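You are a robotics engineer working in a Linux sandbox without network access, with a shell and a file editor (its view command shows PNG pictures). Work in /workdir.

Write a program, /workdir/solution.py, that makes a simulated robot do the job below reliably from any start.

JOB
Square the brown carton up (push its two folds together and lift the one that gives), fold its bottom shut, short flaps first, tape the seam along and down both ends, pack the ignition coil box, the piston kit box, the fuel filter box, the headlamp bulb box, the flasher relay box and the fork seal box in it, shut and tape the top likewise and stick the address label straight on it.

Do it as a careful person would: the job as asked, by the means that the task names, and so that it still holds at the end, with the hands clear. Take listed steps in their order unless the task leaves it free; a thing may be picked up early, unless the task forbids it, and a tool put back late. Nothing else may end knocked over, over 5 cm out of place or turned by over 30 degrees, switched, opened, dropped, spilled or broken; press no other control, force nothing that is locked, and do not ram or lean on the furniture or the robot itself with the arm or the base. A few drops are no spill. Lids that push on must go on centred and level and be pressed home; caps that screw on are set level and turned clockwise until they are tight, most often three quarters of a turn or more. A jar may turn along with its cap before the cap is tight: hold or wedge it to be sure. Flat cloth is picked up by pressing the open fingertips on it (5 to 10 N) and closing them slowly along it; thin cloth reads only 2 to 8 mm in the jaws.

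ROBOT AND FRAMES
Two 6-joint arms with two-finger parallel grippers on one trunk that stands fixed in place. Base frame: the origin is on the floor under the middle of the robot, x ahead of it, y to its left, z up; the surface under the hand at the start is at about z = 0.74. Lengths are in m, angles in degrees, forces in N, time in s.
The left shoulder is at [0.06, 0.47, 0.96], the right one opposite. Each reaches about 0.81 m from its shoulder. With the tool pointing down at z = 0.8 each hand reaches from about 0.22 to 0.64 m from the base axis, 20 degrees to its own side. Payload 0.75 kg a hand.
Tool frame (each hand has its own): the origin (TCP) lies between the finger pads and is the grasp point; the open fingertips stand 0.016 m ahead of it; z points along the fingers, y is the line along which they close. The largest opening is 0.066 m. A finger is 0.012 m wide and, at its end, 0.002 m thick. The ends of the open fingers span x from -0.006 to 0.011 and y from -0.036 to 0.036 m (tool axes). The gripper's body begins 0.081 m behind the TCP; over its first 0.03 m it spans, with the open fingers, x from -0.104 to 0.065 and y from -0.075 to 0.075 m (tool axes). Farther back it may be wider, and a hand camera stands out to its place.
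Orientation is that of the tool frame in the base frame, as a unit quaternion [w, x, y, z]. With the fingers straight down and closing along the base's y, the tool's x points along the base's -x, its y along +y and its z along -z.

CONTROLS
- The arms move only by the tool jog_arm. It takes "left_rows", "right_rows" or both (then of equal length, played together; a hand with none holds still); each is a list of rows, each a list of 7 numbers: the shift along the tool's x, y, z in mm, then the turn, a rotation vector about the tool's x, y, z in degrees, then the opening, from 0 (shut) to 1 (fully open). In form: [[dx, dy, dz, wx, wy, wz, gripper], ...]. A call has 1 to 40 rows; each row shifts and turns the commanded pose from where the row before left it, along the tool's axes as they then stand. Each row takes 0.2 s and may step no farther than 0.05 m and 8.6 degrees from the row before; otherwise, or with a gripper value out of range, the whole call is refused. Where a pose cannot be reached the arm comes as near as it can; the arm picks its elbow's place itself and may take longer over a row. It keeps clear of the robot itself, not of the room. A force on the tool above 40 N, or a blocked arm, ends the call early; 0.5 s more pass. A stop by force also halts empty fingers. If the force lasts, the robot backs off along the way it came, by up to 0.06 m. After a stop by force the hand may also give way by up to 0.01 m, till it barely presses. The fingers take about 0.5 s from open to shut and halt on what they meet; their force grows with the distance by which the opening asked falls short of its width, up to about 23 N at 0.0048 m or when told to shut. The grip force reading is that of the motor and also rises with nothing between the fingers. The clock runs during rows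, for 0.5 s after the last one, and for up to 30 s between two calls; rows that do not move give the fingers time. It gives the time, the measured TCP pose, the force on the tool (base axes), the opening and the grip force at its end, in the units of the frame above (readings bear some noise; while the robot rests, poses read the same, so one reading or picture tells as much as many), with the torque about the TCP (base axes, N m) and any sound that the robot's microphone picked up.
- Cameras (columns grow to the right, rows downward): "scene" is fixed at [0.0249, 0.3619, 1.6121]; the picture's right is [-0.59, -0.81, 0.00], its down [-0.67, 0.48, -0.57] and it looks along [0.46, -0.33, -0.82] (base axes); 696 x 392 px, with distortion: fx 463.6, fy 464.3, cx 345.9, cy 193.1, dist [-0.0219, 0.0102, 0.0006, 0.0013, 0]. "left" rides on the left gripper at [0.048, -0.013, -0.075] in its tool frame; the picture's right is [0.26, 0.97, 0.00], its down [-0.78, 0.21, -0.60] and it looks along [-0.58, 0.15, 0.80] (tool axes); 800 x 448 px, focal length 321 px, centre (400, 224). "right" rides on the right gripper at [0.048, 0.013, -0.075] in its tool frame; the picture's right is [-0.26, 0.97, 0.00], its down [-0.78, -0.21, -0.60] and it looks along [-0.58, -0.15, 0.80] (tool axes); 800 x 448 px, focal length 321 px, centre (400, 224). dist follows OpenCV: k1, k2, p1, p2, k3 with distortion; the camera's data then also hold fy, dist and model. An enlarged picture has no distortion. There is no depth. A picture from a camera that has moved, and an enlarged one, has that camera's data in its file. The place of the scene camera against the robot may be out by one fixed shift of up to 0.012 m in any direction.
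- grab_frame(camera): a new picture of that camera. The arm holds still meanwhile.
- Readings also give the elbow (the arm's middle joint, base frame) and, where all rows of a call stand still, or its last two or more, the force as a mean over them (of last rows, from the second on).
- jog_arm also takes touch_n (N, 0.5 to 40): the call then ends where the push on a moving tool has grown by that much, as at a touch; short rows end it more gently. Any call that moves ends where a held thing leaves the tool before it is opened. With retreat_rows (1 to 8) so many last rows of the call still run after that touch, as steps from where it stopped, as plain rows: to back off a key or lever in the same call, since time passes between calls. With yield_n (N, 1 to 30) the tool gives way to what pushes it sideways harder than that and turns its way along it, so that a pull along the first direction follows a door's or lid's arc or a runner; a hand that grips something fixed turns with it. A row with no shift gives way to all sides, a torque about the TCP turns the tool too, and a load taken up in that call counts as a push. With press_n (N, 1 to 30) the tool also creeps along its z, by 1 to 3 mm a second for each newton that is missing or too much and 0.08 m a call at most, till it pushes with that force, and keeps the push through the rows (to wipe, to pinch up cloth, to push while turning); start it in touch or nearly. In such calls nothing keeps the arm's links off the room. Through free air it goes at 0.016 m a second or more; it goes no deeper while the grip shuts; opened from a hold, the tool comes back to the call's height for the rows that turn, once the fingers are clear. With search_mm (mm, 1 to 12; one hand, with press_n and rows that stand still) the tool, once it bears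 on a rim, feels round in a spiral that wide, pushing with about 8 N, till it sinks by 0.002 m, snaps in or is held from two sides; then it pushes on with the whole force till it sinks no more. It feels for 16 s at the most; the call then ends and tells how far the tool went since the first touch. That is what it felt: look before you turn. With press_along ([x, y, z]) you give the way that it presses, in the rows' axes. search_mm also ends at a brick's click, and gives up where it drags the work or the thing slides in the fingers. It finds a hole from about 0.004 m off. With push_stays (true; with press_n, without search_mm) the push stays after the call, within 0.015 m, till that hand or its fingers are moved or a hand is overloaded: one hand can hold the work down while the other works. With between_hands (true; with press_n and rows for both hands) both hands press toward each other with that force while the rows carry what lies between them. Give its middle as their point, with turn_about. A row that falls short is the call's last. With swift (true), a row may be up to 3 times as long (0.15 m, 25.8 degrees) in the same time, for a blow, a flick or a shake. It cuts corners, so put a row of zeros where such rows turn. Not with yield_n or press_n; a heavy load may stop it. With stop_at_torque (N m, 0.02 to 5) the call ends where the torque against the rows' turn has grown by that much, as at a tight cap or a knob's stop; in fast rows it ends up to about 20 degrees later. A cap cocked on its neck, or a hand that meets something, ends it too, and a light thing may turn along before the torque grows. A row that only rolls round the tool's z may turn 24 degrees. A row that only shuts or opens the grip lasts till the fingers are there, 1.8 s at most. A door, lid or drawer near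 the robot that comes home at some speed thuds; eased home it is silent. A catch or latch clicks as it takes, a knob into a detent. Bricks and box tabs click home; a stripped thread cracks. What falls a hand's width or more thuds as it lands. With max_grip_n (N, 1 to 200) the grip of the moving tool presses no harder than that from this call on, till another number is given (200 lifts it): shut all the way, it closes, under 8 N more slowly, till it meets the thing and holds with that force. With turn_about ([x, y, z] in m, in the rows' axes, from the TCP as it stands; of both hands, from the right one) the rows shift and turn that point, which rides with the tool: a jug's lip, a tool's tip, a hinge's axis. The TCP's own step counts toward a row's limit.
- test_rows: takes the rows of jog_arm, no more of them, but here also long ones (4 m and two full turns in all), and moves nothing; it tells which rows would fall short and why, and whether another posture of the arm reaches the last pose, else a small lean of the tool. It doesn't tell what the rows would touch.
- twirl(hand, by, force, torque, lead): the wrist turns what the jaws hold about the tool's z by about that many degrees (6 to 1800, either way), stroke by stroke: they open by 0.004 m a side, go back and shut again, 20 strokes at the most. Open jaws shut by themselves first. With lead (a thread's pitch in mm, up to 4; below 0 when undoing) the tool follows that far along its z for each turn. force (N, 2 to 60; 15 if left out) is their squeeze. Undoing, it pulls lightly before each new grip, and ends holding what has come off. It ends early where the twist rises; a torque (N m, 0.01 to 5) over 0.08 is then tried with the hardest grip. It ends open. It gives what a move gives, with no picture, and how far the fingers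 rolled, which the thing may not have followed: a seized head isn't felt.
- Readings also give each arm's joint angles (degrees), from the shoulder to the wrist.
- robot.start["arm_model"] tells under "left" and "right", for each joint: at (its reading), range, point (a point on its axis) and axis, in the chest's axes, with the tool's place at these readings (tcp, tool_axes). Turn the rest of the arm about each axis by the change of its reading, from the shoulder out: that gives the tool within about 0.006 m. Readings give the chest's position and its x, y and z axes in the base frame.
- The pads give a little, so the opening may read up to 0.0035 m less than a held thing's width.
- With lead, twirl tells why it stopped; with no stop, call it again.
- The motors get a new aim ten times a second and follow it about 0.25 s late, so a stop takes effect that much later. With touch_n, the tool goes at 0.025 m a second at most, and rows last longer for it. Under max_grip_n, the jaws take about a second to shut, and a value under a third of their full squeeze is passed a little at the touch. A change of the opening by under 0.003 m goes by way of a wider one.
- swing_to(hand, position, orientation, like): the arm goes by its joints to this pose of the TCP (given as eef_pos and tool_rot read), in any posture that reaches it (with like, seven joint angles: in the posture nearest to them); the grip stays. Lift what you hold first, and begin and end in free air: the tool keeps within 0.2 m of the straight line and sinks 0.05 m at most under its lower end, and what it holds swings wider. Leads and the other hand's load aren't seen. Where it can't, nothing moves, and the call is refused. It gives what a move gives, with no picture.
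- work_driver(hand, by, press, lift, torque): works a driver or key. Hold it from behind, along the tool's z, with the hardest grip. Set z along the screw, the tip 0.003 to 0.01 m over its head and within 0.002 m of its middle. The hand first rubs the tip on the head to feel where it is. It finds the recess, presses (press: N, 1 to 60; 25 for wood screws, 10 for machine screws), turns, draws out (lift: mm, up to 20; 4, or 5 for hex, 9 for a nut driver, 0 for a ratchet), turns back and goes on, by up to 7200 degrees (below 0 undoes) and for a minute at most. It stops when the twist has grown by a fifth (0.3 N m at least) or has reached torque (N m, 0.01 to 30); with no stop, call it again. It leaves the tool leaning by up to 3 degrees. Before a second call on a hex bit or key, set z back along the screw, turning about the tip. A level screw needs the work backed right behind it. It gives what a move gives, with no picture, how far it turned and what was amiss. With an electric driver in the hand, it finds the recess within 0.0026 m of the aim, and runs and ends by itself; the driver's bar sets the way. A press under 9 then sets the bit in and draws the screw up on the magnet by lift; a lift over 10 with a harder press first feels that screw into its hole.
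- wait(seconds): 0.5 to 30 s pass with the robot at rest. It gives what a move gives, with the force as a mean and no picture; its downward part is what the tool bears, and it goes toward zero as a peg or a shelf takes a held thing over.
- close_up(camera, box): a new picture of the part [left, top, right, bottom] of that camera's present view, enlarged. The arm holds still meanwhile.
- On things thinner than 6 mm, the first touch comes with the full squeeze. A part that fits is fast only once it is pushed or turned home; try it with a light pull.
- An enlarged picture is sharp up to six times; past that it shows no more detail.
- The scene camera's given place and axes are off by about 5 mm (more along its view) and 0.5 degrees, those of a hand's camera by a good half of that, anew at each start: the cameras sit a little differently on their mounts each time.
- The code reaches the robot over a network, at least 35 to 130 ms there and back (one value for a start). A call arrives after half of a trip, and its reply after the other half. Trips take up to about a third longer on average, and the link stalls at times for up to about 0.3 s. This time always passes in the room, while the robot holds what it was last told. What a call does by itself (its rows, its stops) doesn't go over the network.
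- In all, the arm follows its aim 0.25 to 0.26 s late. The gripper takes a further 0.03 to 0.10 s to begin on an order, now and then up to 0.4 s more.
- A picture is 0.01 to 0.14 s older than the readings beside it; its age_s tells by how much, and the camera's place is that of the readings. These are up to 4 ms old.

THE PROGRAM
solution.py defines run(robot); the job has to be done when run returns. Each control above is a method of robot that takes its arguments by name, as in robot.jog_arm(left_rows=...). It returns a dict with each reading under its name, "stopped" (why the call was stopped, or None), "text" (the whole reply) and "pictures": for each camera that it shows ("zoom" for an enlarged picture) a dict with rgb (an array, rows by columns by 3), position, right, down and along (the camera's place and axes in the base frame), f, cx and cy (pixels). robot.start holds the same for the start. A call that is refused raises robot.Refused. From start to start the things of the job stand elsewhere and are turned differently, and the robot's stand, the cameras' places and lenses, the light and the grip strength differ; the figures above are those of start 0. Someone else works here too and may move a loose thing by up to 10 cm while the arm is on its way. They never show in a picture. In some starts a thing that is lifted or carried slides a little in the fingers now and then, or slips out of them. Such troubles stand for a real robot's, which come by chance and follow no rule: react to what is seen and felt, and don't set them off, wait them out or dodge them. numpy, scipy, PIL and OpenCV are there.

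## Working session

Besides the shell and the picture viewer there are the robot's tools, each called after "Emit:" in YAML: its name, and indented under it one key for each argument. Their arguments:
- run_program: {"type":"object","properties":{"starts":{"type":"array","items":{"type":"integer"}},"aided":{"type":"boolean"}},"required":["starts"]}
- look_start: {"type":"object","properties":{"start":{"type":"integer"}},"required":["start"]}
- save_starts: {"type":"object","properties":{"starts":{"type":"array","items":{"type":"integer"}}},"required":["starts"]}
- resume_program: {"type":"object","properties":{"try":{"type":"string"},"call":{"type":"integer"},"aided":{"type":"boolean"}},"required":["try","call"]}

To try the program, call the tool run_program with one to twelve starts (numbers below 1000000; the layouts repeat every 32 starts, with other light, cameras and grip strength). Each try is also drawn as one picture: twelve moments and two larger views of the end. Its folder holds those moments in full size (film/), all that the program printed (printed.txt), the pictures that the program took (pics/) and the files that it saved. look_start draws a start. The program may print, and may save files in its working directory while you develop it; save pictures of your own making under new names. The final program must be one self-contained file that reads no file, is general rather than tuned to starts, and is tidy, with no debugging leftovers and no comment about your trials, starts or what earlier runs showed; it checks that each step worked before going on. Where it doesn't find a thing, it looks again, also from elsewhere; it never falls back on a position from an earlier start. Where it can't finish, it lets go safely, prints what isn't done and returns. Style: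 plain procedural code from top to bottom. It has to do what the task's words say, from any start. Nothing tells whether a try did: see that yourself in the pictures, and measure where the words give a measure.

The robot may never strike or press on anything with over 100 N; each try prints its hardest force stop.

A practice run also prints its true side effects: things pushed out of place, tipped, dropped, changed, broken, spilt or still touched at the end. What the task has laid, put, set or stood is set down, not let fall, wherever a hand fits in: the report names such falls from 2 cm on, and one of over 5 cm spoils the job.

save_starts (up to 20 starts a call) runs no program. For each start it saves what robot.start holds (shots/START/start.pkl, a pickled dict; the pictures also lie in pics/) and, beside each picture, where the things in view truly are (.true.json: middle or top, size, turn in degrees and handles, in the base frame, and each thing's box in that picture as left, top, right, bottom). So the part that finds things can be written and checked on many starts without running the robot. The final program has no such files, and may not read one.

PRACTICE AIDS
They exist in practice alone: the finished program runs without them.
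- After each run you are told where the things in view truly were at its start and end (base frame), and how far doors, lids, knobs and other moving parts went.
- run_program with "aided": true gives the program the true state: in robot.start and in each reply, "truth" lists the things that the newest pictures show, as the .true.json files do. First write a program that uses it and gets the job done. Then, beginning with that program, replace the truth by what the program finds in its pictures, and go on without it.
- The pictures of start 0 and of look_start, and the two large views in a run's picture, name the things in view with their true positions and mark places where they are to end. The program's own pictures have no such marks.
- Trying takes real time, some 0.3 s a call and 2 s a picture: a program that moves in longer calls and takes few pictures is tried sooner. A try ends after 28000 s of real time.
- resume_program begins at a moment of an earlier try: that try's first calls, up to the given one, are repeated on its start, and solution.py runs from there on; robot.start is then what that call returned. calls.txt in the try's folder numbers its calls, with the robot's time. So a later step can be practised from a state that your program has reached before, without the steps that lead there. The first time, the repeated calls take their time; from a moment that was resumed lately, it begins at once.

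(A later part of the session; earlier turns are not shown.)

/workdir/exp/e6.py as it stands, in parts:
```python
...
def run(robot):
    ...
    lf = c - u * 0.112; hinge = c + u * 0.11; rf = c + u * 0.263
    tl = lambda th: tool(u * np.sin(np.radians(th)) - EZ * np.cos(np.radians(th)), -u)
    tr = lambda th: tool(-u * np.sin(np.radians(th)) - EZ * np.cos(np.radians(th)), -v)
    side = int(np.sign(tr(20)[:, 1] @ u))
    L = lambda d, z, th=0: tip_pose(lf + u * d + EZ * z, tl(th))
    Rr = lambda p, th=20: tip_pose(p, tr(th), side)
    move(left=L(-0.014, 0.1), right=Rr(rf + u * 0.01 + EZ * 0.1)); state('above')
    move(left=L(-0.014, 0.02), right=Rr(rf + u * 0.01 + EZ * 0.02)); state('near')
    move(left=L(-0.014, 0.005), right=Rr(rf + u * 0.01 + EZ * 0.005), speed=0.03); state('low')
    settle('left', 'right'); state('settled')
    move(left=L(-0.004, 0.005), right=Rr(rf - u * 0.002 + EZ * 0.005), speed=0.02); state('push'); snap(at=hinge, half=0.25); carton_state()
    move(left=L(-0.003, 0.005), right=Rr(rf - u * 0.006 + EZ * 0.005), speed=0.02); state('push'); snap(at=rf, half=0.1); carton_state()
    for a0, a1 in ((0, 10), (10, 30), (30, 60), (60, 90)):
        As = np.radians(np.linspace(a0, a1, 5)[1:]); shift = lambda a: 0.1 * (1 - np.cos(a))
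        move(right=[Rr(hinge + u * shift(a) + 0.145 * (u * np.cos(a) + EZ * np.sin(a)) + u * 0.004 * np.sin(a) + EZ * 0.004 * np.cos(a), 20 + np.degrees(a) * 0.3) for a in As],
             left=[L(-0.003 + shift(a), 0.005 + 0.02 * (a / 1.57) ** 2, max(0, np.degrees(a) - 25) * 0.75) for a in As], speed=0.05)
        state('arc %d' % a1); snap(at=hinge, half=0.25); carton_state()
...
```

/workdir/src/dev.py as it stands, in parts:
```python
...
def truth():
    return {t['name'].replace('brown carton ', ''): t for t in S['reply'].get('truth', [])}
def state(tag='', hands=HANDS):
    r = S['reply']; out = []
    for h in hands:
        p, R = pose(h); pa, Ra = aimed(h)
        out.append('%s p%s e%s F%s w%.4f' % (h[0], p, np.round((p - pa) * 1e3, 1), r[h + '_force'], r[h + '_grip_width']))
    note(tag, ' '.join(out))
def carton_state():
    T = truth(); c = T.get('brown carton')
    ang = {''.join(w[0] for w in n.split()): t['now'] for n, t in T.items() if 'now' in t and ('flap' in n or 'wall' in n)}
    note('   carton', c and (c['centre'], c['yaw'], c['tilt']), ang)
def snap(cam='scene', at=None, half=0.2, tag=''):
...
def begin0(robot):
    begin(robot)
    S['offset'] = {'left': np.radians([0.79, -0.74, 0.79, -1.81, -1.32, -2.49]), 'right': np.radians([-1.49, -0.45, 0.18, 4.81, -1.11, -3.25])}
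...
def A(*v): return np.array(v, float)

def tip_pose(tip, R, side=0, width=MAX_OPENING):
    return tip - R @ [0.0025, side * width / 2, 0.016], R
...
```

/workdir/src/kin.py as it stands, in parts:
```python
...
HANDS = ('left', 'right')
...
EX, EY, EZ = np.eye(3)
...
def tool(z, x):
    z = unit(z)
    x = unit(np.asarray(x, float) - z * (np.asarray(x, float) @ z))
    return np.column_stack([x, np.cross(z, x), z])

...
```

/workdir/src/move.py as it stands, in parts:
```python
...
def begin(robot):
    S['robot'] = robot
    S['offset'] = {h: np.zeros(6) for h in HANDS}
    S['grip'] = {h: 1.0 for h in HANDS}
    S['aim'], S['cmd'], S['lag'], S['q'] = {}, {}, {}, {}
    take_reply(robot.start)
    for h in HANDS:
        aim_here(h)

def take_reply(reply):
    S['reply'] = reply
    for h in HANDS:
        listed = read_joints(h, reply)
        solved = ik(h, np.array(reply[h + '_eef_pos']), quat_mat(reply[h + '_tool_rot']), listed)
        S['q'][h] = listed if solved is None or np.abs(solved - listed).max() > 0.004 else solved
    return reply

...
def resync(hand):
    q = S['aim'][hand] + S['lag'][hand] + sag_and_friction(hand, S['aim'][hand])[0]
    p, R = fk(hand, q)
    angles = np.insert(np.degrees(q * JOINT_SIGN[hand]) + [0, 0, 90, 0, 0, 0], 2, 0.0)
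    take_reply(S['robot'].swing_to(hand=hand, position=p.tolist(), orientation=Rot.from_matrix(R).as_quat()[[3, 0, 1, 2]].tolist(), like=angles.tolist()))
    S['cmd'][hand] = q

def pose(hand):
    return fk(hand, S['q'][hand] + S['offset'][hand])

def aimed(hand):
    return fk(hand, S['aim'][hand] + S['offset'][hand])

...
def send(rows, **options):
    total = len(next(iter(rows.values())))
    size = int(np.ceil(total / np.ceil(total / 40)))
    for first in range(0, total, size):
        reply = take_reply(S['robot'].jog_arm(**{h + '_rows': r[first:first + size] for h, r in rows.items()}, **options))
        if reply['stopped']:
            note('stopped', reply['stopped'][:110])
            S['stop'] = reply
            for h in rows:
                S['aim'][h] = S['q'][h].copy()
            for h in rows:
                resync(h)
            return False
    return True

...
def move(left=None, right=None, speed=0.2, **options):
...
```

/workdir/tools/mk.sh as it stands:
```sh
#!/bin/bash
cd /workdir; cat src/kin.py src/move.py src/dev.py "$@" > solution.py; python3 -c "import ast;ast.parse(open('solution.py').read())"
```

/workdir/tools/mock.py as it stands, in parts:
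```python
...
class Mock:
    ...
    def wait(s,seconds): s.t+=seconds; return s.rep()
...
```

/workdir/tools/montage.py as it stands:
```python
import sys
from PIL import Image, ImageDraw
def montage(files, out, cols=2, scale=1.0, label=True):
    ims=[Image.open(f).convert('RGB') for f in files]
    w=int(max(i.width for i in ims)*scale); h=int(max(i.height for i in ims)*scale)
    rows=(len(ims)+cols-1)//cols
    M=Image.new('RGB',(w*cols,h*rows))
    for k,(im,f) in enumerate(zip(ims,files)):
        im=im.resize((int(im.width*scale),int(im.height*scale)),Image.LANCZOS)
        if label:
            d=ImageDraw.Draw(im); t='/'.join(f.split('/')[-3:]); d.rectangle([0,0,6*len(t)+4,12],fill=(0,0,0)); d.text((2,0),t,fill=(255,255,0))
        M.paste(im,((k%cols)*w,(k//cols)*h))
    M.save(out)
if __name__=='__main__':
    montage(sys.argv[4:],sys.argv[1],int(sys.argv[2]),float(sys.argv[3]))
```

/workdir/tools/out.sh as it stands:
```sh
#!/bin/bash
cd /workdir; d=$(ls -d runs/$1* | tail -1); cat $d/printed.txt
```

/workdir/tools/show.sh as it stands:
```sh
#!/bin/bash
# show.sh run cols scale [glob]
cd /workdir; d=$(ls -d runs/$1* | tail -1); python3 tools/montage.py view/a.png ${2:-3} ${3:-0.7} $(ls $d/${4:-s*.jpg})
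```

```bash
cd /workdir; tools/out.sh 015 | grep -v '^truth\|^{' | cut -c1-700 | sed -e 's/w0\.06[0-9]*//g' | head -90
```

```text
t: 1.6
left_eef_pos: [0.4229, 0.3606, 0.9869]
left_tool_rot: [-0.007, 0.001, 1.0, 0.003]
left_force: [-0.1, -0.2, -0.6]
left_wrist_torque: [-0.08, -0.03, 0.02]
left_grip_width: 0.0661
left_grasp_force: 0.0
left_joint angles: [16.8, 5.8, 0.0, 96.9, -0.1, 78.2, 16.7]
left_elbow: [0.1469, 0.4438, 1.2521]
right_eef_pos: [0.3516, -0.0276, 0.9851]
right_tool_rot: [-0.005, -0.002, 1.0, -0.009]
right_force: [-1.0, -2.9, -1.6]
right_wrist_torque: [0.1, -0.03, -0.01]
right_grip_width: 0.0659
right_grasp_force: 0.0
right_joint angles: [56.6, 39.1, 0.0, 45.2, 0.0, 96.8, 56.4]
right_elbow: [0.1878, -0.2748, 1.1561]
chest position: [-0.0001, -0.0, 0.9597]
chest axes: [[1.0, 0.0, 0.0], [0.0, 1.0, 0.0], [0.0, 0.0, 1.0]]
5 first up l p[0.492 0.1   0.836] e[-1.4 -2.  -0.2] F[-0.1, -0.4, -2.2]  r p[ 0.481 -0.15   0.836] e[ 0.7 -2.2  0.1] F[0.8, 0.0, -2.2] 
6 first down l p[0.493 0.101 0.804] e[-0.3 -0.4 -1.6] F[0.1, -0.6, 1.8]  r p[ 0.482 -0.15   0.806] e[ 1.3 -1.9 -0.3] F[0.8, 0.7, 1.4] 
9 stopped stopped in row 11 (left hand): the force on the tool changed by as much as was asked; the commanded pose now l
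t: 9.2
left_eef_pos: [0.492, 0.0991, 0.7687]
left_tool_rot: [0.175, 0.039, 0.984, 0.02]
left_force: [-0.3, -0.2, 3.3]
left_wrist_torque: [-0.22, -0.01, -0.04]
left_grip_width: 0.066
left_grasp_force: 0.1
left_joint angles: [46.0, 49.1, 0.0, 72.1, -21.1, 47.5, 54.1]
left_elbow: [0.245, 0.2785, 1.1082]
right_eef_pos: [0.4808, -0.1484, 0.8043]
right_tool_rot: [0.186, -0.008, 0.982, -0.024]
right_force: [1.4, 1.6, -0.5]
right_wrist_torque: [-0.05, 0.09, -0.03]
right_grip_width: 0.0659
right_grasp_force: 0.0
right_joint angles: [43.5, 38.1, 0.0, 86.2, -24.0, 44.1, 58.2]
right_elbow: [0.2275, -0.3121, 1.1575]
left joints allow a turn about the tool's z of: [230.0, -120.0]
chest position: [-0.0002, -0.0, 0.9597]
chest axes: [[1.0, 0.0, 0.0001], [0.0, 1.0, 0.0], [-0.0001, 0.0, 1.0]]
stopped in row 11 (left hand): the force on the tool changed by as much as was asked; the commanded pose now lies on the row's line, as far along as the tool got
t: 10.0
left_eef_pos: [0.4923, 0.0985, 0.7688]
left_tool_rot: [0.176, 0.04, 0.983, 0.02]
left_force: [-4.4, 5.1, 4.0]
left_wrist_torque: [-0.1, -0.01, -0.04]
left_grip_width: 0.0661
left_grasp_force: 0.1
left_joint angles: [46.0, 49.2, 0.0, 71.9, -21.2, 47.6, 54.2]
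left_elbow: [0.245, 0.2785, 1.1082]
right_eef_pos: [0.4807, -0.1485, 0.8043]
right_tool_rot: [0.186, -0.008, 0.982, -0.024]
right_force: [0.8, 0.5, 0.7]
right_wrist_torque: [-0.08, 0.08, -0.06]
right_grip_width: 0.0659
right_grasp_force: 0.0
right_joint angles: [43.5, 38.1, 0.0, 86.2, -24.0, 44.1, 58.2]
right_elbow: [0.2275, -0.3121, 1.1575]
chest position: [-0.0002, -0.0, 0.9597]
chest axes: [[1.0, 0.0, 0.0001], [0.0, 1.0, 0.0], [-0.0001, 0.0, 1.0]]
11 after left touch up l p[0.494 0.099 0.821] e[-0.  -0.9 -0. ] F[-0.2, 0.5, -2.2]  r p[ 0.483 -0.147  0.862] e[2.4 0.3 6.1] F[-0.3, -0.6, -3.4] 
12 after left touch down l p[0.493 0.099 0.79 ] e[-0.9 -0.9 -1.1] F[0.0, -1.7, 1.5]  r p[ 0.484 -0.147  0.832] e[3.  0.4 5.8] F[1.5, 0.6, 2.3] 
16 stopped stopped in row 18 (right hand): the force on the tool changed by as much as was asked; the commanded pose now 
18 after right touch up l p[0.494 0.097 0.847] e[-0.2 -3.2  5.9] F[-0.6, 0.3, -2.2]  r p[ 0.483 -0.147  0.819] e[-0.5  0.1 -0.7] F[0.3, -0.6, -1.9] 
20 after right touch down l p[0.495 0.098 0.816] e[ 0.6 -2.   4.5] F[0.0, 0.3, 1.4]  r p[ 0.483 -0.148  0.789] e[-0.5 -1.2 -0.6] F[0.3, 1.2, 1.6] 
22 resynced up l p[0.493 0.099 0.861] e[-0.6 -1.2 -0.4] F[-0.5, 0.4, -2.4]  r p[ 0.483 -0.148  0.839] e[-0.4 -0.4 -0.7] F[-0.2, 0.7, -2.7] 
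24 resynced down l p[0.494 0.099 0.831] e[ 0.2 -1.  -0.3] F[1.0, -0.3, 2.3]  r p[ 0.484 -0.149  0.808] e[ 0.6 -1.7 -1.3] F[0.9, 0.5, 2.2] 
28 stopped stopped in row 18 (left hand): the force on the tool changed by as much as was asked; the commanded pose now l
32 stopped stopped in row 13 (right hand): the force on the tool changed by as much as was asked; the commanded pose now 
34 both touch up l p[0.493 0.101 0.827] e[-0.8 -1.2  5.4] F[0.8, -0.4, -1.9]  r p[ 0.482 -0.144  0.822] e[-0.8  1.2  0.1] F[-0.3, -0.6, -3.5] 
35 both touch down l p[0.494 0.102 0.797] e[0.6 0.2 5.3] F[0.2, -0.6, 1.9]  r p[ 0.482 -0.145  0.792] e[-0.4  1.1  0.2] F[0.4, 1.3, 0.7] 
37 resynced up l p[0.493 0.102 0.841] e[-0.4 -0.3 -0.4] F[0.3, -0.5, -2.8]  r p[ 0.482 -0.144  0.841] e[-1.2  1.3 -0.7] F[-0.1, -0.4, -3.1] 
39 resynced down l p[0.495 0.103 0.811] e[ 0.8  1.4 -0.1] F[0.8, -0.7, 1.9]  r p[ 0.483 -0.146  0.812] e[-0.2 -0.  -0.6] F[1.6, 0.6, 1.4] 
42 pressing l p[0.498 0.103 0.77 ] e[ 4.8  0.8 12.3] F[-10.2, 10.8, 19.2]  r p[ 0.483 -0.147  0.771] e[ 2.2  0.4 10.4] F[-7.8, -5.8, 19.8] 
46 waited l p[0.501 0.102 0.771] e[ 6.9  0.4 12.6] F[-7.3, 7.6, 16.9]  r p[ 0.484 -0.147  0.771] e[ 3.1  0.3 10.5] F[-5.3, -4.8, 17.3] 
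47 after press up l p[0.494 0.103 0.807] e[ 0.4  1.1 -0.9] F[-0.7, 0.1, -3.1]  r p[ 0.48  -0.148  0.811] e[-0.8 -0.2  0.1] F[-0.1, -0.6, -2.6] 
48 after press down l p[0.495 0.104 0.777] e[ 0.9  1.6 -0.9] F[0.9, -1.2, 1.2]  r p[ 0.48  -0.148  0.781] e[-0.2 -0.5  0.1] F[0.7, 0.3, 1.3] 
50 pressing l p[0.498 0.103 0.77 ] e[ 4.   0.7 12.2] F[-11.5, 12.1, 20.7]  r p[ 0.482 -0.149  0.771] e[ 1.5 -1.  10.4] F[-9.0, -8.1, 20.2] 
51 resync in press l p[0.499 0.103 0.771] e[ 5.5  0.7 12.9] F[-8.5, 9.3, 18.4]  r p[ 0.483 -0.149  0.772] e[ 2.2 -1.1 10.6] F[-7.3, -8.0, 19.7] 
52 after press+sync up l p[0.495 0.102 0.807] e[ 1.7  0.4 -0.7] F[0.0, 0.5, -2.2]  r p[ 0.481 -0.148  0.811] e[ 0.7 -0.5 -0.3] F[0.3, -0.9, -3.0] 
53 after press+sync down l p[0.495 0.103 0.778] e[1.4 1.  0.1] F[0.2, -0.6, 1.3]  r p[ 0.481 -0.148  0.78 ] e[ 0.2 -0.2 -0.6] F[0.6, 0.8, 1.8] 
```

```bash
cd /workdir; python3 - <<'E'
s=open('src/move.py').read()
s=s.replace('''            for h in rows:
                resync(h)
            return False''','''            for h in HANDS:
                resync(h)
            return False''')
open('src/move.py','w').write(s)
s=open('exp/e6.py').read()
i=s.index("    move(left=L(-0.014, 0.005)")
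s=s[:i]+'''    move(left=L(-0.014, -0.01), speed=0.02, touch_n=3); state('touch', ['left'])
    move(right=Rr(rf + u * 0.01 - EZ * 0.01), speed=0.02, touch_n=3); state('touch', ['right'])
    zl = pose('left')[0][2] - L(0, 0)[0][2] + 0.002; zr = pose('right')[0][2] - Rr(rf)[0][2] + 0.002; print('z', zl, zr)
    move(left=L(-0.014, zl), right=Rr(rf + u * 0.01 + EZ * zr), speed=0.03); state('low')
    move(left=L(-0.002, zl), right=Rr(rf - u * 0.006 + EZ * zr), speed=0.02); state('push'); snap(at=hinge, half=0.25); carton_state()
    move(left=L(-0.002, zl), right=Rr(rf - u * 0.014 + EZ * zr), speed=0.02); state('push'); snap(at=rf, half=0.1); carton_state()
    for a0, a1 in ((0, 10), (10, 30), (30, 60), (60, 90)):
        As = np.radians(np.linspace(a0, a1, 5)[1:]); shift = lambda a: 0.1 * (1 - np.cos(a))
        move(right=[Rr(hinge + u * shift(a) + 0.139 * (u * np.cos(a) + EZ * np.sin(a)) + u * 0.002 * np.sin(a) + EZ * zr * np.cos(a), 20 + np.degrees(a) * 0.3) for a in As],
             left=[L(-0.002 + shift(a), zl + 0.02 * (a / 1.57) ** 2, max(0, np.degrees(a) - 25) * 0.75) for a in As], speed=0.05)
        state('arc %d' % a1); snap(at=hinge, half=0.25); carton_state()
    p, R = pose('right'); move(right=[(p + u * 0.03, R), (p + u * 0.06 + EZ * 0.06, R)], speed=0.05); state('release'); snap(at=hinge, half=0.25); carton_state()
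    take_reply(robot.wait(seconds=5)); carton_state()
'''
open('exp/e6.py','w').write(s)
E
tools/mk.sh exp/e6.py; timeout 100 python3 tools/mock.py
```

```text
mock ok, t=42
```

Emit:
run_program:
  starts: [0]
  aided: true

```text
start 0: the program ran to its end; ended at 50 s after 39 calls; force stops 0; side effects: post carton right is still touched; picture: runs/016_start0/film.png
truly, at the start (base frame, m): brown carton middle [0.494, 0.052, 0.742], turned -93.0 degrees; ignition coil box middle [0.557, 0.345, 0.764], turned -90.0 degrees; brown carton inside top [0.45, 0.055, 0.818], turned -93.0 degrees; piston kit box middle [0.37, 0.365, 0.765], turned -88.0 degrees; fuel filter box middle [0.462, 0.358, 0.762], turned -95.0 degrees; headlamp bulb box middle [0.458, 0.248, 0.763], turned -89.0 degrees; flasher relay box middle [0.552, 0.235, 0.763], turned -96.0 degrees; fork seal box middle [0.366, 0.259, 0.756], turned -94.0 degrees; address label middle [0.454, -0.464, 0.815], turned -107.0 degrees; brown carton back bottom flap middle [0.396, -0.092, 0.751], turned to 0.0 degrees (shut 90.0, open 0.0); order tray middle [0.46, 0.303, 0.746], turned -92.0 degrees; brown carton front bottom flap middle [0.405, 0.057, 0.742], turned to 0.0 degrees (shut 90.0, open 0.0); brown carton left bottom flap middle [0.411, 0.092, 0.748], turned to 0.0 degrees (shut 90.0, open 0.0); new pad pin middle [0.537, 0.508, 0.766], turned 35.0 degrees; brown carton back wall middle [0.485, -0.098, 0.751], turned to 178.0 degrees (shut 90.0, open 0.0); brown carton left wall middle [0.496, 0.087, 0.748], turned to 2.0 degrees (shut 90.0, open 0.0)
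truly, at the end (base frame, m): brown carton middle [0.376, -0.021, 0.802], turned -94.0 degrees; ignition coil box middle [0.557, 0.345, 0.764], turned -90.0 degrees; brown carton inside top [0.335, 0.025, 0.866], turned -94.0 degrees; piston kit box middle [0.37, 0.365, 0.765], turned -88.0 degrees; fuel filter box middle [0.462, 0.358, 0.762], turned -95.0 degrees; headlamp bulb box middle [0.458, 0.248, 0.763], turned -89.0 degrees; flasher relay box middle [0.552, 0.235, 0.763], turned -96.0 degrees; fork seal box middle [0.366, 0.259, 0.756], turned -94.0 degrees; address label middle [0.454, -0.464, 0.815], turned -107.0 degrees; brown carton left wall middle [0.379, 0.012, 0.788], turned to 2.0 degrees (shut 90.0, open 0.0); brown carton right wall middle [0.365, -0.174, 0.906], turned to 2.0 degrees (shut 90.0, open 0.0); brown carton left bottom flap middle [0.294, 0.019, 0.788], turned to 0.0 degrees (shut 90.0, open 0.0); brown carton left top flap middle [0.464, 0.005, 0.788], turned to 0.0 degrees (shut 90.0, open 0.0); brown carton back wall middle [0.367, -0.141, 0.892], turned to 178.0 degrees (shut 90.0, open 0.0); brown carton right top flap middle [0.449, -0.18, 0.906], turned to 0.0 degrees (shut 90.0, open 0.0); brown carton right bottom flap middle [0.28, -0.167, 0.906], turned to -0.0 degrees (shut 90.0, open 0.0)
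truly, parts that move: brown carton back bottom flap turns from 90 (shut) to 0 (open) degrees: 0 at the start, 0 to 0 on the way, 0 at the end; brown carton front bottom flap turns from 90 (shut) to 0 (open) degrees: 0 at the start, 0 to 0 on the way, 0 at the end; brown carton left bottom flap turns from 90 (shut) to 0 (open) degrees: 0 at the start, 0 to 0 on the way, 0 at the end; brown carton back wall turns from 90 (shut) to 0 (open) degrees: 178 at the start, 178 to 178 on the way, 178 at the end; brown carton left wall turns from 90 (shut) to 0 (open) degrees: 2 at the start, 2 to 2 on the way, 2 at the end; brown carton left top flap turns from 90 (shut) to 0 (open) degrees: 0 at the start, 0 to 0 on the way, 0 at the end; brown carton back top flap turns from 90 (shut) to 0 (open) degrees: 0 at the start, 0 to 0 on the way, 0 at the end; brown carton front top flap turns from 90 (shut) to 0 (open) degrees: 0 at the start, 0 to 0.2 on the way, 0.2 at the end
0.758] e[ 0.3 -0.2 -0.1] F[-0.7, -0.2, 6.0] w0.0661
27 stopped stopped in row 7 (right hand): the force on the tool changed by as much as was asked; the commanded pose now l
29 touch r p[ 0.366 -0.198  0.768] e[-0.1  0.2  0.2] F[-1.5, -0.2, 4.8] w0.0660
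z 0.004028704932127479 0.0040666812030704085
30 low l p[0.389 0.175 0.758] e[-0.1  0.5 -2. ] F[1.1, -1.4, 0.5] w0.0661 r p[ 0.365 -0.198  0.768] e[-0.9 -2.3 -2.3] F[-4.9, -4.3, 3.9] w0.0660
31 push l p[0.39  0.164 0.759] e[ 1.   1.9 -0.7] F[-4.1, 5.8, 3.1] w0.0661 r p[ 0.367 -0.18   0.769] e[-0.1 -0.1 -1.2] F[-3.2, -3.2, 0.2] w0.0660
31    carton ([0.381, 0.051, 0.742], -94.0, 0) {'lw': 2.0, 'bw': 178.0, 'lbf': 0.0, 'ltf': 0.0, 'bbf': 0.0, 'btf': 0.0}
32 push l p[0.39  0.164 0.759] e[ 1.1  2.2 -0.7] F[-2.5, 5.7, 3.1] w0.0661 r p[ 0.369 -0.177  0.768] e[ 1.2 -5.1 -2.1] F[-3.8, -7.4, 2.1] w0.0660
32    carton ([0.382, 0.051, 0.742], -94.0, 0) {'lw': 2.0, 'bw': 178.0, 'lbf': 0.0, 'ltf': 0.0, 'bbf': 0.0, 'btf': 0.0}
34 arc 10 l p[0.39  0.165 0.759] e[ 1.2  4.3 -0.9] F[-2.3, 5.8, 3.0] w0.0661 r p[ 0.368 -0.177  0.794] e[ 0.3 -4.2 -1.9] F[3.1, 1.3, -3.6] w0.0660
34    carton ([0.381, 0.051, 0.749], -94.0, 4) {'lw': 2.0, 'bw': 178.0, 'lbf': 0.0, 'ltf': 0.0, 'bbf': 0.0, 'btf': 0.0}
36 arc 30 l p[0.393 0.16  0.759] e[ 4.9 10.4 -3.6] F[4.3, 1.0, -2.2] w0.0661 r p[ 0.371 -0.179  0.841] e[ 3.5 -6.9 -2.3] F[3.1, -2.8, -1.5] w0.0660
36    carton ([0.384, 0.047, 0.762], -94.0, 11) {'lw': 2.0, 'bw': 178.0, 'lbf': 0.0, 'ltf': 0.0, 'bbf': 0.0, 'btf': 0.0, 'fbf': 0.0}
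39 arc 60 l p[0.387 0.122 0.767] e[ 1.6  2.6 -1.7] F[2.2, -1.3, -1.4] w0.0661 r p[ 0.369 -0.165  0.895] e[ 0.3 -1.2 -0.5] F[3.4, 3.0, -2.0] w0.0660
39    carton ([0.379, 0.01, 0.789], -94.0, 25) {'bw': 178.0, 'lw': 2.0, 'bbf': 0.0, 'btf': 0.0, 'lbf': 0.0, 'ltf': 0.0, 'fbf': 0.0}
41 arc 90 l p[0.384 0.078 0.775] e[ 1.3  2.8 -1.9] F[-1.7, 1.8, 2.2] w0.0661 r p[ 0.37  -0.151  0.914] e[ 0.4 -1.5 -0.4] F[1.0, 1.2, 1.1] w0.0660
41    carton ([0.377, -0.013, 0.797], -95.0, 30) {'bw': 178.0, 'lw': 2.0, 'btf': 0.0, 'bbf': 0.0, 'lbf': 0.0, 'ltf': 0.0, 'fbf': 0.0}
44 release l p[0.384 0.078 0.775] e[ 1.5  2.2 -1.7] F[-0.9, 1.2, 0.6] w0.0661 r p[ 0.365 -0.212  0.973] e[-0.3 -0.5 -1.2] F[0.2, 0.4, -3.1] w0.0660
44    carton ([0.376, -0.021, 0.801], -95.0, 33) {'lw': 2.0, 'lbf': 0.0, 'bw': 178.0, 'ltf': 0.0, 'fbf': 0.0, 'ftf': 0.2, 'btf': 0.0}
50    carton ([0.376, -0.021, 0.802], -94.0, 33) {'lw': 2.0, 'lbf': 0.0, 'ltf': 0.0, 'bw': 178.0, 'fbf': 0.0, 'ftf': 0.2, 'btf': 0.0}
```

```bash
cd /workdir; tools/show.sh 016 3 0.7 's0[2-8]*.jpg'
```

```text
(no output)
```

View /workdir/view/a.png

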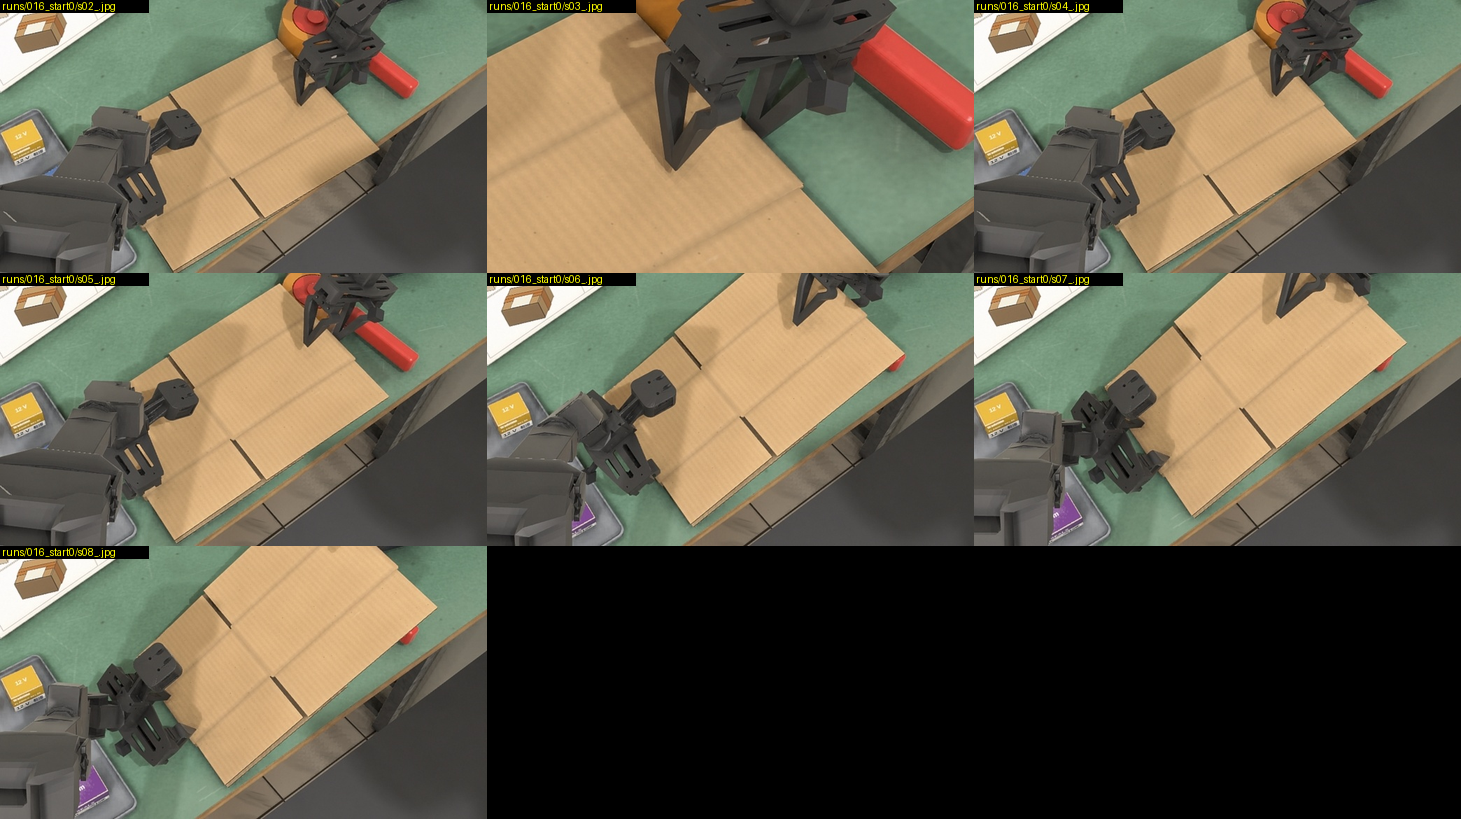

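```bash
cd /workdir; python3 - <<'E'
s=open('exp/e6.py').read()
i=s.index("    move(left=L(-0.002, zl), right=Rr(rf - u * 0.006")
s=s[:i]+'''    move(left=L(-0.002, zl), right=Rr(rf - u * 0.01 + EZ * zr), speed=0.02); state('push'); carton_state()
    move(left=L(0.002, zl), right=Rr(rf - u * 0.012 + EZ * (zr + 0.012)), speed=0.02); state('lift'); carton_state()
    for k in range(1, 9):
        move(left=L(0.002 + 0.002 * k, zl), right=Rr(rf - u * (0.012 + 0.004 * k) + EZ * (zr + 0.012 + 0.003 * k)), speed=0.02); state('push%d' % k); carton_state()
        if k % 2 == 0: snap(at=hinge, half=0.25)
        if truth()['left wall']['now'] > 25: break
    snap(at=hinge, half=0.25)
'''
open('exp/e8.py','w').write(s)
E
tools/mk.sh exp/e8.py; timeout 100 python3 tools/mock.py
```

```text
mock ok, t=34
```

Emit:
run_program:
  starts: [0]
  aided: true

```text
start 0: the program ran to its end; ended at 42 s after 39 calls; force stops 0; side effects: post carton right is still touched; post carton left is still touched; picture: runs/017_start0/film.png
truly, at the start (base frame, m): brown carton middle [0.494, 0.052, 0.742], turned -93.0 degrees; ignition coil box middle [0.557, 0.345, 0.764], turned -90.0 degrees; brown carton inside top [0.45, 0.055, 0.818], turned -93.0 degrees; piston kit box middle [0.37, 0.365, 0.765], turned -88.0 degrees; fuel filter box middle [0.462, 0.358, 0.762], turned -95.0 degrees; headlamp bulb box middle [0.458, 0.248, 0.763], turned -89.0 degrees; flasher relay box middle [0.552, 0.235, 0.763], turned -96.0 degrees; fork seal box middle [0.366, 0.259, 0.756], turned -94.0 degrees; address label middle [0.454, -0.464, 0.815], turned -107.0 degrees; brown carton back bottom flap middle [0.396, -0.092, 0.751], turned to 0.0 degrees (shut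 90.0, open 0.0); order tray middle [0.46, 0.303, 0.746], turned -92.0 degrees; brown carton front bottom flap middle [0.405, 0.057, 0.742], turned to 0.0 degrees (shut 90.0, open 0.0); brown carton left bottom flap middle [0.411, 0.092, 0.748], turned to 0.0 degrees (shut 90.0, open 0.0); new pad pin middle [0.537, 0.508, 0.766], turned 35.0 degrees; brown carton back wall middle [0.485, -0.098, 0.751], turned to 178.0 degrees (shut 90.0, open 0.0); brown carton left wall middle [0.496, 0.087, 0.748], turned to 2.0 degrees (shut 90.0, open 0.0)
truly, at the end (base frame, m): brown carton middle [0.395, 0.053, 0.75], turned -94.0 degrees; ignition coil box middle [0.557, 0.345, 0.764], turned -90.0 degrees; brown carton inside top [0.351, 0.062, 0.827], turned -94.0 degrees; piston kit box middle [0.37, 0.365, 0.765], turned -88.0 degrees; fuel filter box middle [0.462, 0.358, 0.762], turned -95.0 degrees; headlamp bulb box middle [0.458, 0.248, 0.763], turned -89.0 degrees; flasher relay box middle [0.552, 0.235, 0.763], turned -96.0 degrees; address label middle [0.454, -0.464, 0.815], turned -107.0 degrees; brown carton left wall middle [0.397, 0.089, 0.754], turned to 2.0 degrees (shut 90.0, open 0.0); brown carton back wall middle [0.385, -0.095, 0.771], turned to 178.0 degrees (shut 90.0, open 0.0); brown carton left bottom flap middle [0.312, 0.094, 0.754], turned to 0.0 degrees (shut 90.0, open 0.0); brown carton left top flap middle [0.482, 0.084, 0.754], turned to 0.0 degrees (shut 90.0, open 0.0); red tape gun middle [0.425, -0.279, 0.769], turned 3.0 degrees; brown carton back top flap middle [0.474, -0.1, 0.771], turned to 0.0 degrees (shut 90.0, open 0.0); brown carton back bottom flap middle [0.297, -0.089, 0.771], turned to 0.0 degrees (shut 90.0, open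 0.0); brown carton front bottom flap middle [0.306, 0.059, 0.75], turned to 0.0 degrees (shut 90.0, open 0.0)
truly, parts that move: brown carton back bottom flap turns from 90 (shut) to 0 (open) degrees: 0 at the start, 0 to 0 on the way, 0 at the end; brown carton front bottom flap turns from 90 (shut) to 0 (open) degrees: 0 at the start, 0 to 0 on the way, 0 at the end; brown carton left bottom flap turns from 90 (shut) to 0 (open) degrees: 0 at the start, 0 to 0 on the way, 0 at the end; brown carton back wall turns from 90 (shut) to 0 (open) degrees: 178 at the start, 178 to 178 on the way, 178 at the end; brown carton left wall turns from 90 (shut) to 0 (open) degrees: 2 at the start, 2 to 2 on the way, 2 at the end; brown carton left top flap turns from 90 (shut) to 0 (open) degrees: 0 at the start, 0 to 0 on the way, 0 at the end; brown carton back top flap turns from 90 (shut) to 0 (open) degrees: 0 at the start, 0 to 0 on the way, 0 at the end; brown carton front top flap turns from 90 (shut) to 0 (open) degrees: 0 at the start, 0 to 0 on the way, 0 at the end
 178.0, 'lbf': 0.0, 'ltf': 0.0, 'btf': 0.0, 'bbf': 0.0}
33 lift l p[0.391 0.164 0.76 ] e[ 1.2  5.9 -0.4] F[-4.7, 7.6, 3.5] w0.0661 r p[ 0.37  -0.178  0.78 ] e[ 0.9 -3.8 -2.2] F[0.3, -2.0, -3.7] w0.0660
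33    carton ([0.383, 0.051, 0.745], -94.0, 2) {'lw': 2.0, 'bw': 178.0, 'lbf': 0.0, 'ltf': 0.0, 'btf': 0.0, 'bbf': 0.0}
34 push1 l p[0.391 0.164 0.76 ] e[ 1.7  7.7 -0.5] F[-5.6, 8.5, 6.0] w0.0661 r p[ 0.371 -0.178  0.782] e[ 1.8 -7.7 -3.6] F[-0.9, -5.8, -3.9] w0.0660
34    carton ([0.384, 0.051, 0.746], -94.0, 2) {'lw': 2.0, 'bw': 178.0, 'lbf': 0.0, 'ltf': 0.0, 'btf': 0.0, 'bbf': 0.0}
35 push2 l p[0.392 0.164 0.76 ] e[ 2.8  9.6 -0.4] F[-5.2, 11.8, 7.1] w0.0661 r p[ 0.373 -0.178  0.784] e[  3.5 -11.7  -4.8] F[-2.0, -7.6, -3.3] w0.0660
35    carton ([0.385, 0.051, 0.746], -94.0, 2) {'lw': 2.0, 'bw': 178.0, 'lbf': 0.0, 'ltf': 0.0, 'btf': 0.0, 'bbf': 0.0}
36 push3 l p[0.393 0.164 0.76 ] e[ 4.4 12.1 -0.5] F[-4.7, 12.7, 6.6] w0.0661 r p[ 0.375 -0.177  0.786] e[  5.8 -14.9  -5.5] F[-0.3, -10.4, -4.2] w0.0660
36    carton ([0.387, 0.051, 0.747], -94.0, 3) {'lw': 2.0, 'bw': 178.0, 'lbf': 0.0, 'ltf': 0.0, 'btf': 0.0, 'bbf': 0.0}
37 push4 l p[0.395 0.165 0.76 ] e[ 5.6 14.2 -0.4] F[-5.4, 15.0, 6.4] w0.0661 r p[ 0.377 -0.177  0.788] e[  7.5 -18.6  -6.4] F[-1.0, -11.4, -3.3] w0.0660
37    carton ([0.388, 0.051, 0.747], -94.0, 3) {'lw': 2.0, 'bw': 178.0, 'lbf': 0.0, 'ltf': 0.0, 'btf': 0.0, 'bbf': 0.0}
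38 push5 l p[0.396 0.165 0.759] e[ 6.8 16.5 -0.8] F[-6.8, 15.7, 9.9] w0.0661 r p[ 0.38  -0.176  0.79 ] e[  9.9 -22.2  -7.3] F[-0.9, -12.5, -3.4] w0.0660
38    carton ([0.389, 0.052, 0.748], -94.0, 3) {'lw': 2.0, 'bw': 178.0, 'lbf': 0.0, 'ltf': 0.0, 'btf': 0.0, 'bbf': 0.0}
39 push6 l p[0.397 0.165 0.759] e[ 8.7 18.7 -0.6] F[-6.2, 16.5, 8.6] w0.0661 r p[ 0.382 -0.176  0.792] e[ 11.2 -25.8  -8.2] F[-1.4, -14.1, -3.9] w0.0661
39    carton ([0.391, 0.052, 0.749], -94.0, 4) {'lw': 2.0, 'bw': 178.0, 'lbf': 0.0, 'ltf': 0.0, 'btf': 0.0, 'bbf': 0.0}
40 push7 l p[0.399 0.166 0.759] e[10.4 21.3 -0.6] F[-6.5, 18.5, 11.3] w0.0661 r p[ 0.384 -0.175  0.795] e[ 13.  -28.7  -8.6] F[-2.3, -16.8, -3.0] w0.0661
40    carton ([0.393, 0.053, 0.75], -94.0, 4) {'lw': 2.0, 'bw': 178.0, 'lbf': 0.0, 'ltf': 0.0, 'btf': 0.0, 'bbf': 0.0}
41 push8 l p[0.401 0.166 0.759] e[12.5 24.2 -0.8] F[-8.2, 19.7, 12.7] w0.0661 r p[ 0.386 -0.174  0.797] e[ 14.9 -31.8  -8.9] F[-1.5, -19.4, -2.3] w0.0661
41    carton ([0.395, 0.053, 0.75], -94.0, 5) {'lw': 2.0, 'bw': 178.0, 'lbf': 0.0, 'ltf': 0.0, 'btf': 0.0, 'bbf': 0.0}
```

```bash
cd /workdir; cat > exp/e9.py <<'E'

def frame():
    c = truth()['brown carton']; yaw = np.radians(c['yaw']); u = A(np.cos(yaw), np.sin(yaw), 0)
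    return A(*c['centre'][:2], 0.74), u, np.cross(EZ, u)
def slide0():
    c, u, v = frame()
    RL = tool([0.35, 0, -1], [-1, 0, 0]); RR = RL
    pl, pr = c - u * 0.05, c + u * 0.2
    for h in HANDS: resync(h)
    move(left=tip_pose(pl + EZ * 0.04, RL), right=tip_pose(pr + EZ * 0.04, RR))
    move(left=tip_pose(pl + EZ * 0.009, RL), right=tip_pose(pr + EZ * 0.011, RR), speed=0.04)
    move(left=tip_pose(pl + EZ * 0.009 - EX * 0.13, RL), right=tip_pose(pr + EZ * 0.011 - EX * 0.13, RR), speed=0.06)
    move(**{h: (aimed(h)[0] + EZ * 0.1, RL) for h in HANDS})
    snap(); carton_state()
def run(robot):
    begin0(robot)
    slide0()
    for k, (tl_, zl, tr_, zr) in enumerate([(0, 0.003, 0, 0.005), (25, 0.003, 25, 0.0095), (35, 0.0045, 35, 0.011), (35, 0.006, 35, 0.0125)]):
        c, u, v = frame()
        lf = c - u * 0.11; hinge = c + u * 0.11; rf = c + u * 0.26
        tl = lambda th: tool(u * np.sin(np.radians(th)) - EZ * np.cos(np.radians(th)), -v)
        tr = lambda th: tool(-u * np.sin(np.radians(th)) - EZ * np.cos(np.radians(th)), -v)
        side = int(np.sign(tr(20)[:, 1] @ u))
        L = lambda d, z: tip_pose(lf + u * d + EZ * z, tl(tl_), -side, 0.066 if tl_ else 0.004)
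        Rr = lambda d, z: tip_pose(rf - u * d + EZ * z, tr(tr_), side, 0.066 if tr_ else 0.004)
        g = 1 if tl_ else 0
        move(left=L(-0.012, 0.08) + (g,), right=Rr(-0.012, 0.08) + (g,))
        move(left=L(-0.012, 0.02), right=Rr(-0.012, 0.02))
        move(left=L(-0.012, zl), right=Rr(-0.012, zr), speed=0.03); state('low')
        move(left=L(0.0, zl), right=Rr(0.0, zr), speed=0.02); state('at')
        if k == 1:
            for h in HANDS: snap(h, tag=h)
        for d in (0.01, 0.02, 0.03, 0.038, 0.044):
            ok = move(left=L(d, zl), right=Rr(d, zr), speed=0.02); state('push %d' % k); carton_state()
            if not ok or truth()['left wall']['now'] > 5: break
        snap(at=hinge, half=0.25)
        if truth()['left wall']['now'] > 5: break
        move(left=L(-0.012, zl), right=Rr(-0.012, zr), speed=0.05)
        move(left=L(-0.012, 0.08), right=Rr(-0.012, 0.08)); snap()
E
tools/mk.sh exp/e9.py; timeout 100 python3 tools/mock.py
```

```text
mock ok, t=60
```

Emit:
run_program:
  starts: [0]
  aided: true

```text
start 0: the program ran to its end; ended at 65 s after 64 calls; force stops 3, the hardest at 40 N; side effects: none; picture: runs/018_start0/film.png
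truly, at the start (base frame, m): brown carton middle [0.494, 0.052, 0.742], turned -93.0 degrees; ignition coil box middle [0.557, 0.345, 0.764], turned -90.0 degrees; brown carton inside top [0.45, 0.055, 0.818], turned -93.0 degrees; piston kit box middle [0.37, 0.365, 0.765], turned -88.0 degrees; fuel filter box middle [0.462, 0.358, 0.762], turned -95.0 degrees; headlamp bulb box middle [0.458, 0.248, 0.763], turned -89.0 degrees; flasher relay box middle [0.552, 0.235, 0.763], turned -96.0 degrees; fork seal box middle [0.366, 0.259, 0.756], turned -94.0 degrees; address label middle [0.454, -0.464, 0.815], turned -107.0 degrees; brown carton back bottom flap middle [0.396, -0.092, 0.751], turned to 0.0 degrees (shut 90.0, open 0.0); order tray middle [0.46, 0.303, 0.746], turned -92.0 degrees; brown carton front bottom flap middle [0.405, 0.057, 0.742], turned to 0.0 degrees (shut 90.0, open 0.0); brown carton left bottom flap middle [0.411, 0.092, 0.748], turned to 0.0 degrees (shut 90.0, open 0.0); new pad pin middle [0.537, 0.508, 0.766], turned 35.0 degrees; brown carton back wall middle [0.485, -0.098, 0.751], turned to 178.0 degrees (shut 90.0, open 0.0); brown carton left wall middle [0.496, 0.087, 0.748], turned to 2.0 degrees (shut 90.0, open 0.0)
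truly, at the end (base frame, m): brown carton middle [0.427, 0.057, 0.742], turned -97.0 degrees; ignition coil box middle [0.556, 0.345, 0.764], turned -91.0 degrees; brown carton inside top [0.383, 0.062, 0.818], turned -97.0 degrees; piston kit box middle [0.37, 0.367, 0.765], turned -89.0 degrees; headlamp bulb box middle [0.457, 0.265, 0.763], turned -94.0 degrees; flasher relay box middle [0.551, 0.235, 0.763], turned -97.0 degrees; fork seal box middle [0.365, 0.261, 0.756], turned -95.0 degrees; address label middle [0.454, -0.464, 0.815], turned -107.0 degrees; brown carton left wall middle [0.432, 0.091, 0.748], turned to 2.0 degrees (shut 90.0, open 0.0); brown carton right wall middle [0.404, -0.127, 0.744], turned to 2.0 degrees (shut 90.0, open 0.0); red tape gun middle [0.448, -0.276, 0.769], turned -1.0 degrees; brown carton back wall middle [0.409, -0.092, 0.751], turned to 178.0 degrees (shut 90.0, open 0.0); brown carton left bottom flap middle [0.348, 0.102, 0.748], turned to 0.0 degrees (shut 90.0, open 0.0); brown carton left top flap middle [0.516, 0.081, 0.748], turned to 0.0 degrees (shut 90.0, open 0.0); brown carton right top flap middle [0.489, -0.138, 0.744], turned to 0.0 degrees (shut 90.0, open 0.0); brown carton right bottom flap middle [0.32, -0.116, 0.744], turned to 0.0 degrees (shut 90.0, open 0.0)
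truly, parts that move: brown carton back bottom flap turns from 90 (shut) to 0 (open) degrees: 0 at the start, 0 to 0 on the way, 0 at the end; brown carton front bottom flap turns from 90 (shut) to 0 (open) degrees: 0 at the start, 0 to 0.1 on the way, 0.1 at the end; brown carton left bottom flap turns from 90 (shut) to 0 (open) degrees: 0 at the start, 0 to 0 on the way, 0 at the end; brown carton back wall turns from 90 (shut) to 0 (open) degrees: 178 at the start, 178 to 178 on the way, 178 at the end; brown carton left wall turns from 90 (shut) to 0 (open) degrees: 2 at the start, 2 to 2 on the way, 2 at the end; brown carton left top flap turns from 90 (shut) to 0 (open) degrees: 0 at the start, 0 to 0 on the way, 0 at the end; brown carton back top flap turns from 90 (shut) to 0 (open) degrees: 0 at the start, 0 to 0 on the way, 0 at the end; brown carton front top flap turns from 90 (shut) to 0 (open) degrees: 0.1 at the start, 0.1 to 0.1 on the way, 0.1 at the end
f': 0.0, 'rtf': 0.0, 'lbf': 0.0, 'rbf': -0.0, 'btf': 0.0, 'ftf': 0.1}
46 push 2 l p[0.438 0.147 0.777] e[22.  29.3  0.8] F[-7.0, 21.2, 15.0] w0.0661 r p[ 0.4   -0.18   0.781] e[ 12.9 -25.2  -2.3] F[-14.4, -23.3, 17.6] w0.0659
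46    carton ([0.422, 0.056, 0.742], -97.0, 0) {'lw': 2.0, 'bw': 178.0, 'ltf': 0.0, 'rtf': 0.0, 'lbf': 0.0, 'rbf': -0.0, 'btf': 0.0, 'ftf': 0.1}
48 stopped stopped in row 2 (right hand): the force on the tool passed its limit at 40 N (the readings are from after the
49 push 2 l p[0.445 0.148 0.777] e[ 0.5 -0.   0.2] F[-4.4, 2.9, 3.6] w0.0661 r p[ 0.404 -0.179  0.781] e[-0.1 -0.1 -0.1] F[-3.6, -2.8, 6.3] w0.0658
49    carton ([0.428, 0.057, 0.742], -97.0, 0) {'lw': 2.0, 'bw': 178.0, 'ltf': 0.0, 'rtf': 0.0, 'lbf': 0.0, 'rbf': 0.0, 'btf': 0.0, 'ftf': 0.1}
55 low l p[0.442 0.159 0.78 ] e[-1.6 -1.5  1.6] F[-2.7, -0.3, 6.0] w0.0653 r p[ 0.399 -0.197  0.784] e[-0.2 -1.2 -0.8] F[-0.3, 0.6, 2.5] w0.0662
56 at l p[0.441 0.149 0.778] e[-0.2  0.4 -0.4] F[-4.2, 2.8, 1.3] w0.0661 r p[ 0.401 -0.184  0.784] e[ 0.2 -0.5 -0.6] F[-2.1, -1.0, 2.0] w0.0663
58 push 3 l p[0.446 0.147 0.776] e[ 5.   8.5 -2.2] F[-3.6, 7.2, 1.5] w0.0661 r p[ 0.404 -0.18   0.782] e[ 1.7 -6.6 -2.2] F[-6.3, -6.2, 3.7] w0.0663
58    carton ([0.429, 0.056, 0.742], -97.0, 0) {'lw': 2.0, 'bw': 178.0, 'ltf': 0.0, 'lbf': 0.0, 'rtf': 0.0, 'rbf': 0.0, 'ftf': 0.1}
59 push 3 l p[0.452 0.148 0.776] e[13.1 19.8 -2.4] F[-4.2, 11.8, 6.2] w0.0661 r p[ 0.41  -0.179  0.782] e[  6.9 -15.1  -2.5] F[-8.7, -14.1, 8.6] w0.0663
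59    carton ([0.435, 0.057, 0.742], -97.0, 0) {'lw': 2.0, 'bw': 178.0, 'ltf': 0.0, 'rtf': 0.0, 'lbf': 0.0, 'rbf': 0.0, 'ftf': 0.1}
60 push 3 l p[0.46  0.15  0.776] e[22.2 31.2 -2.3] F[-5.3, 17.9, 8.2] w0.0661 r p[ 0.416 -0.177  0.782] e[ 11.4 -23.3  -2.8] F[-12.1, -21.3, 12.6] w0.0663
60    carton ([0.441, 0.059, 0.742], -98.0, 0) {'lw': 2.0, 'bw': 178.0, 'ltf': 0.0, 'rtf': 0.0, 'lbf': 0.0, 'rbf': 0.0, 'ftf': 0.1}
61 push 3 l p[0.466 0.151 0.776] e[29.  40.2 -1.8] F[-4.5, 22.0, 9.2] w0.0661 r p[ 0.421 -0.176  0.781] e[ 15.5 -30.   -3.3] F[-13.5, -25.2, 14.4] w0.0663
61    carton ([0.447, 0.06, 0.742], -98.0, 0) {'lw': 2.0, 'bw': 178.0, 'ltf': 0.0, 'rtf': 0.0, 'lbf': 0.0, 'rbf': 0.0, 'ftf': 0.1}
62 push 3 l p[0.472 0.151 0.776] e[35.2 46.9 -1.9] F[-5.7, 25.1, 11.8] w0.0662 r p[ 0.425 -0.175  0.781] e[ 18.3 -35.   -3.7] F[-15.8, -28.2, 18.0] w0.0660
62    carton ([0.451, 0.061, 0.742], -98.0, 0) {'lw': 2.0, 'bw': 178.0, 'ltf': 0.0, 'rtf': 0.0, 'lbf': 0.0, 'rbf': 0.0, 'ftf': 0.1}
```

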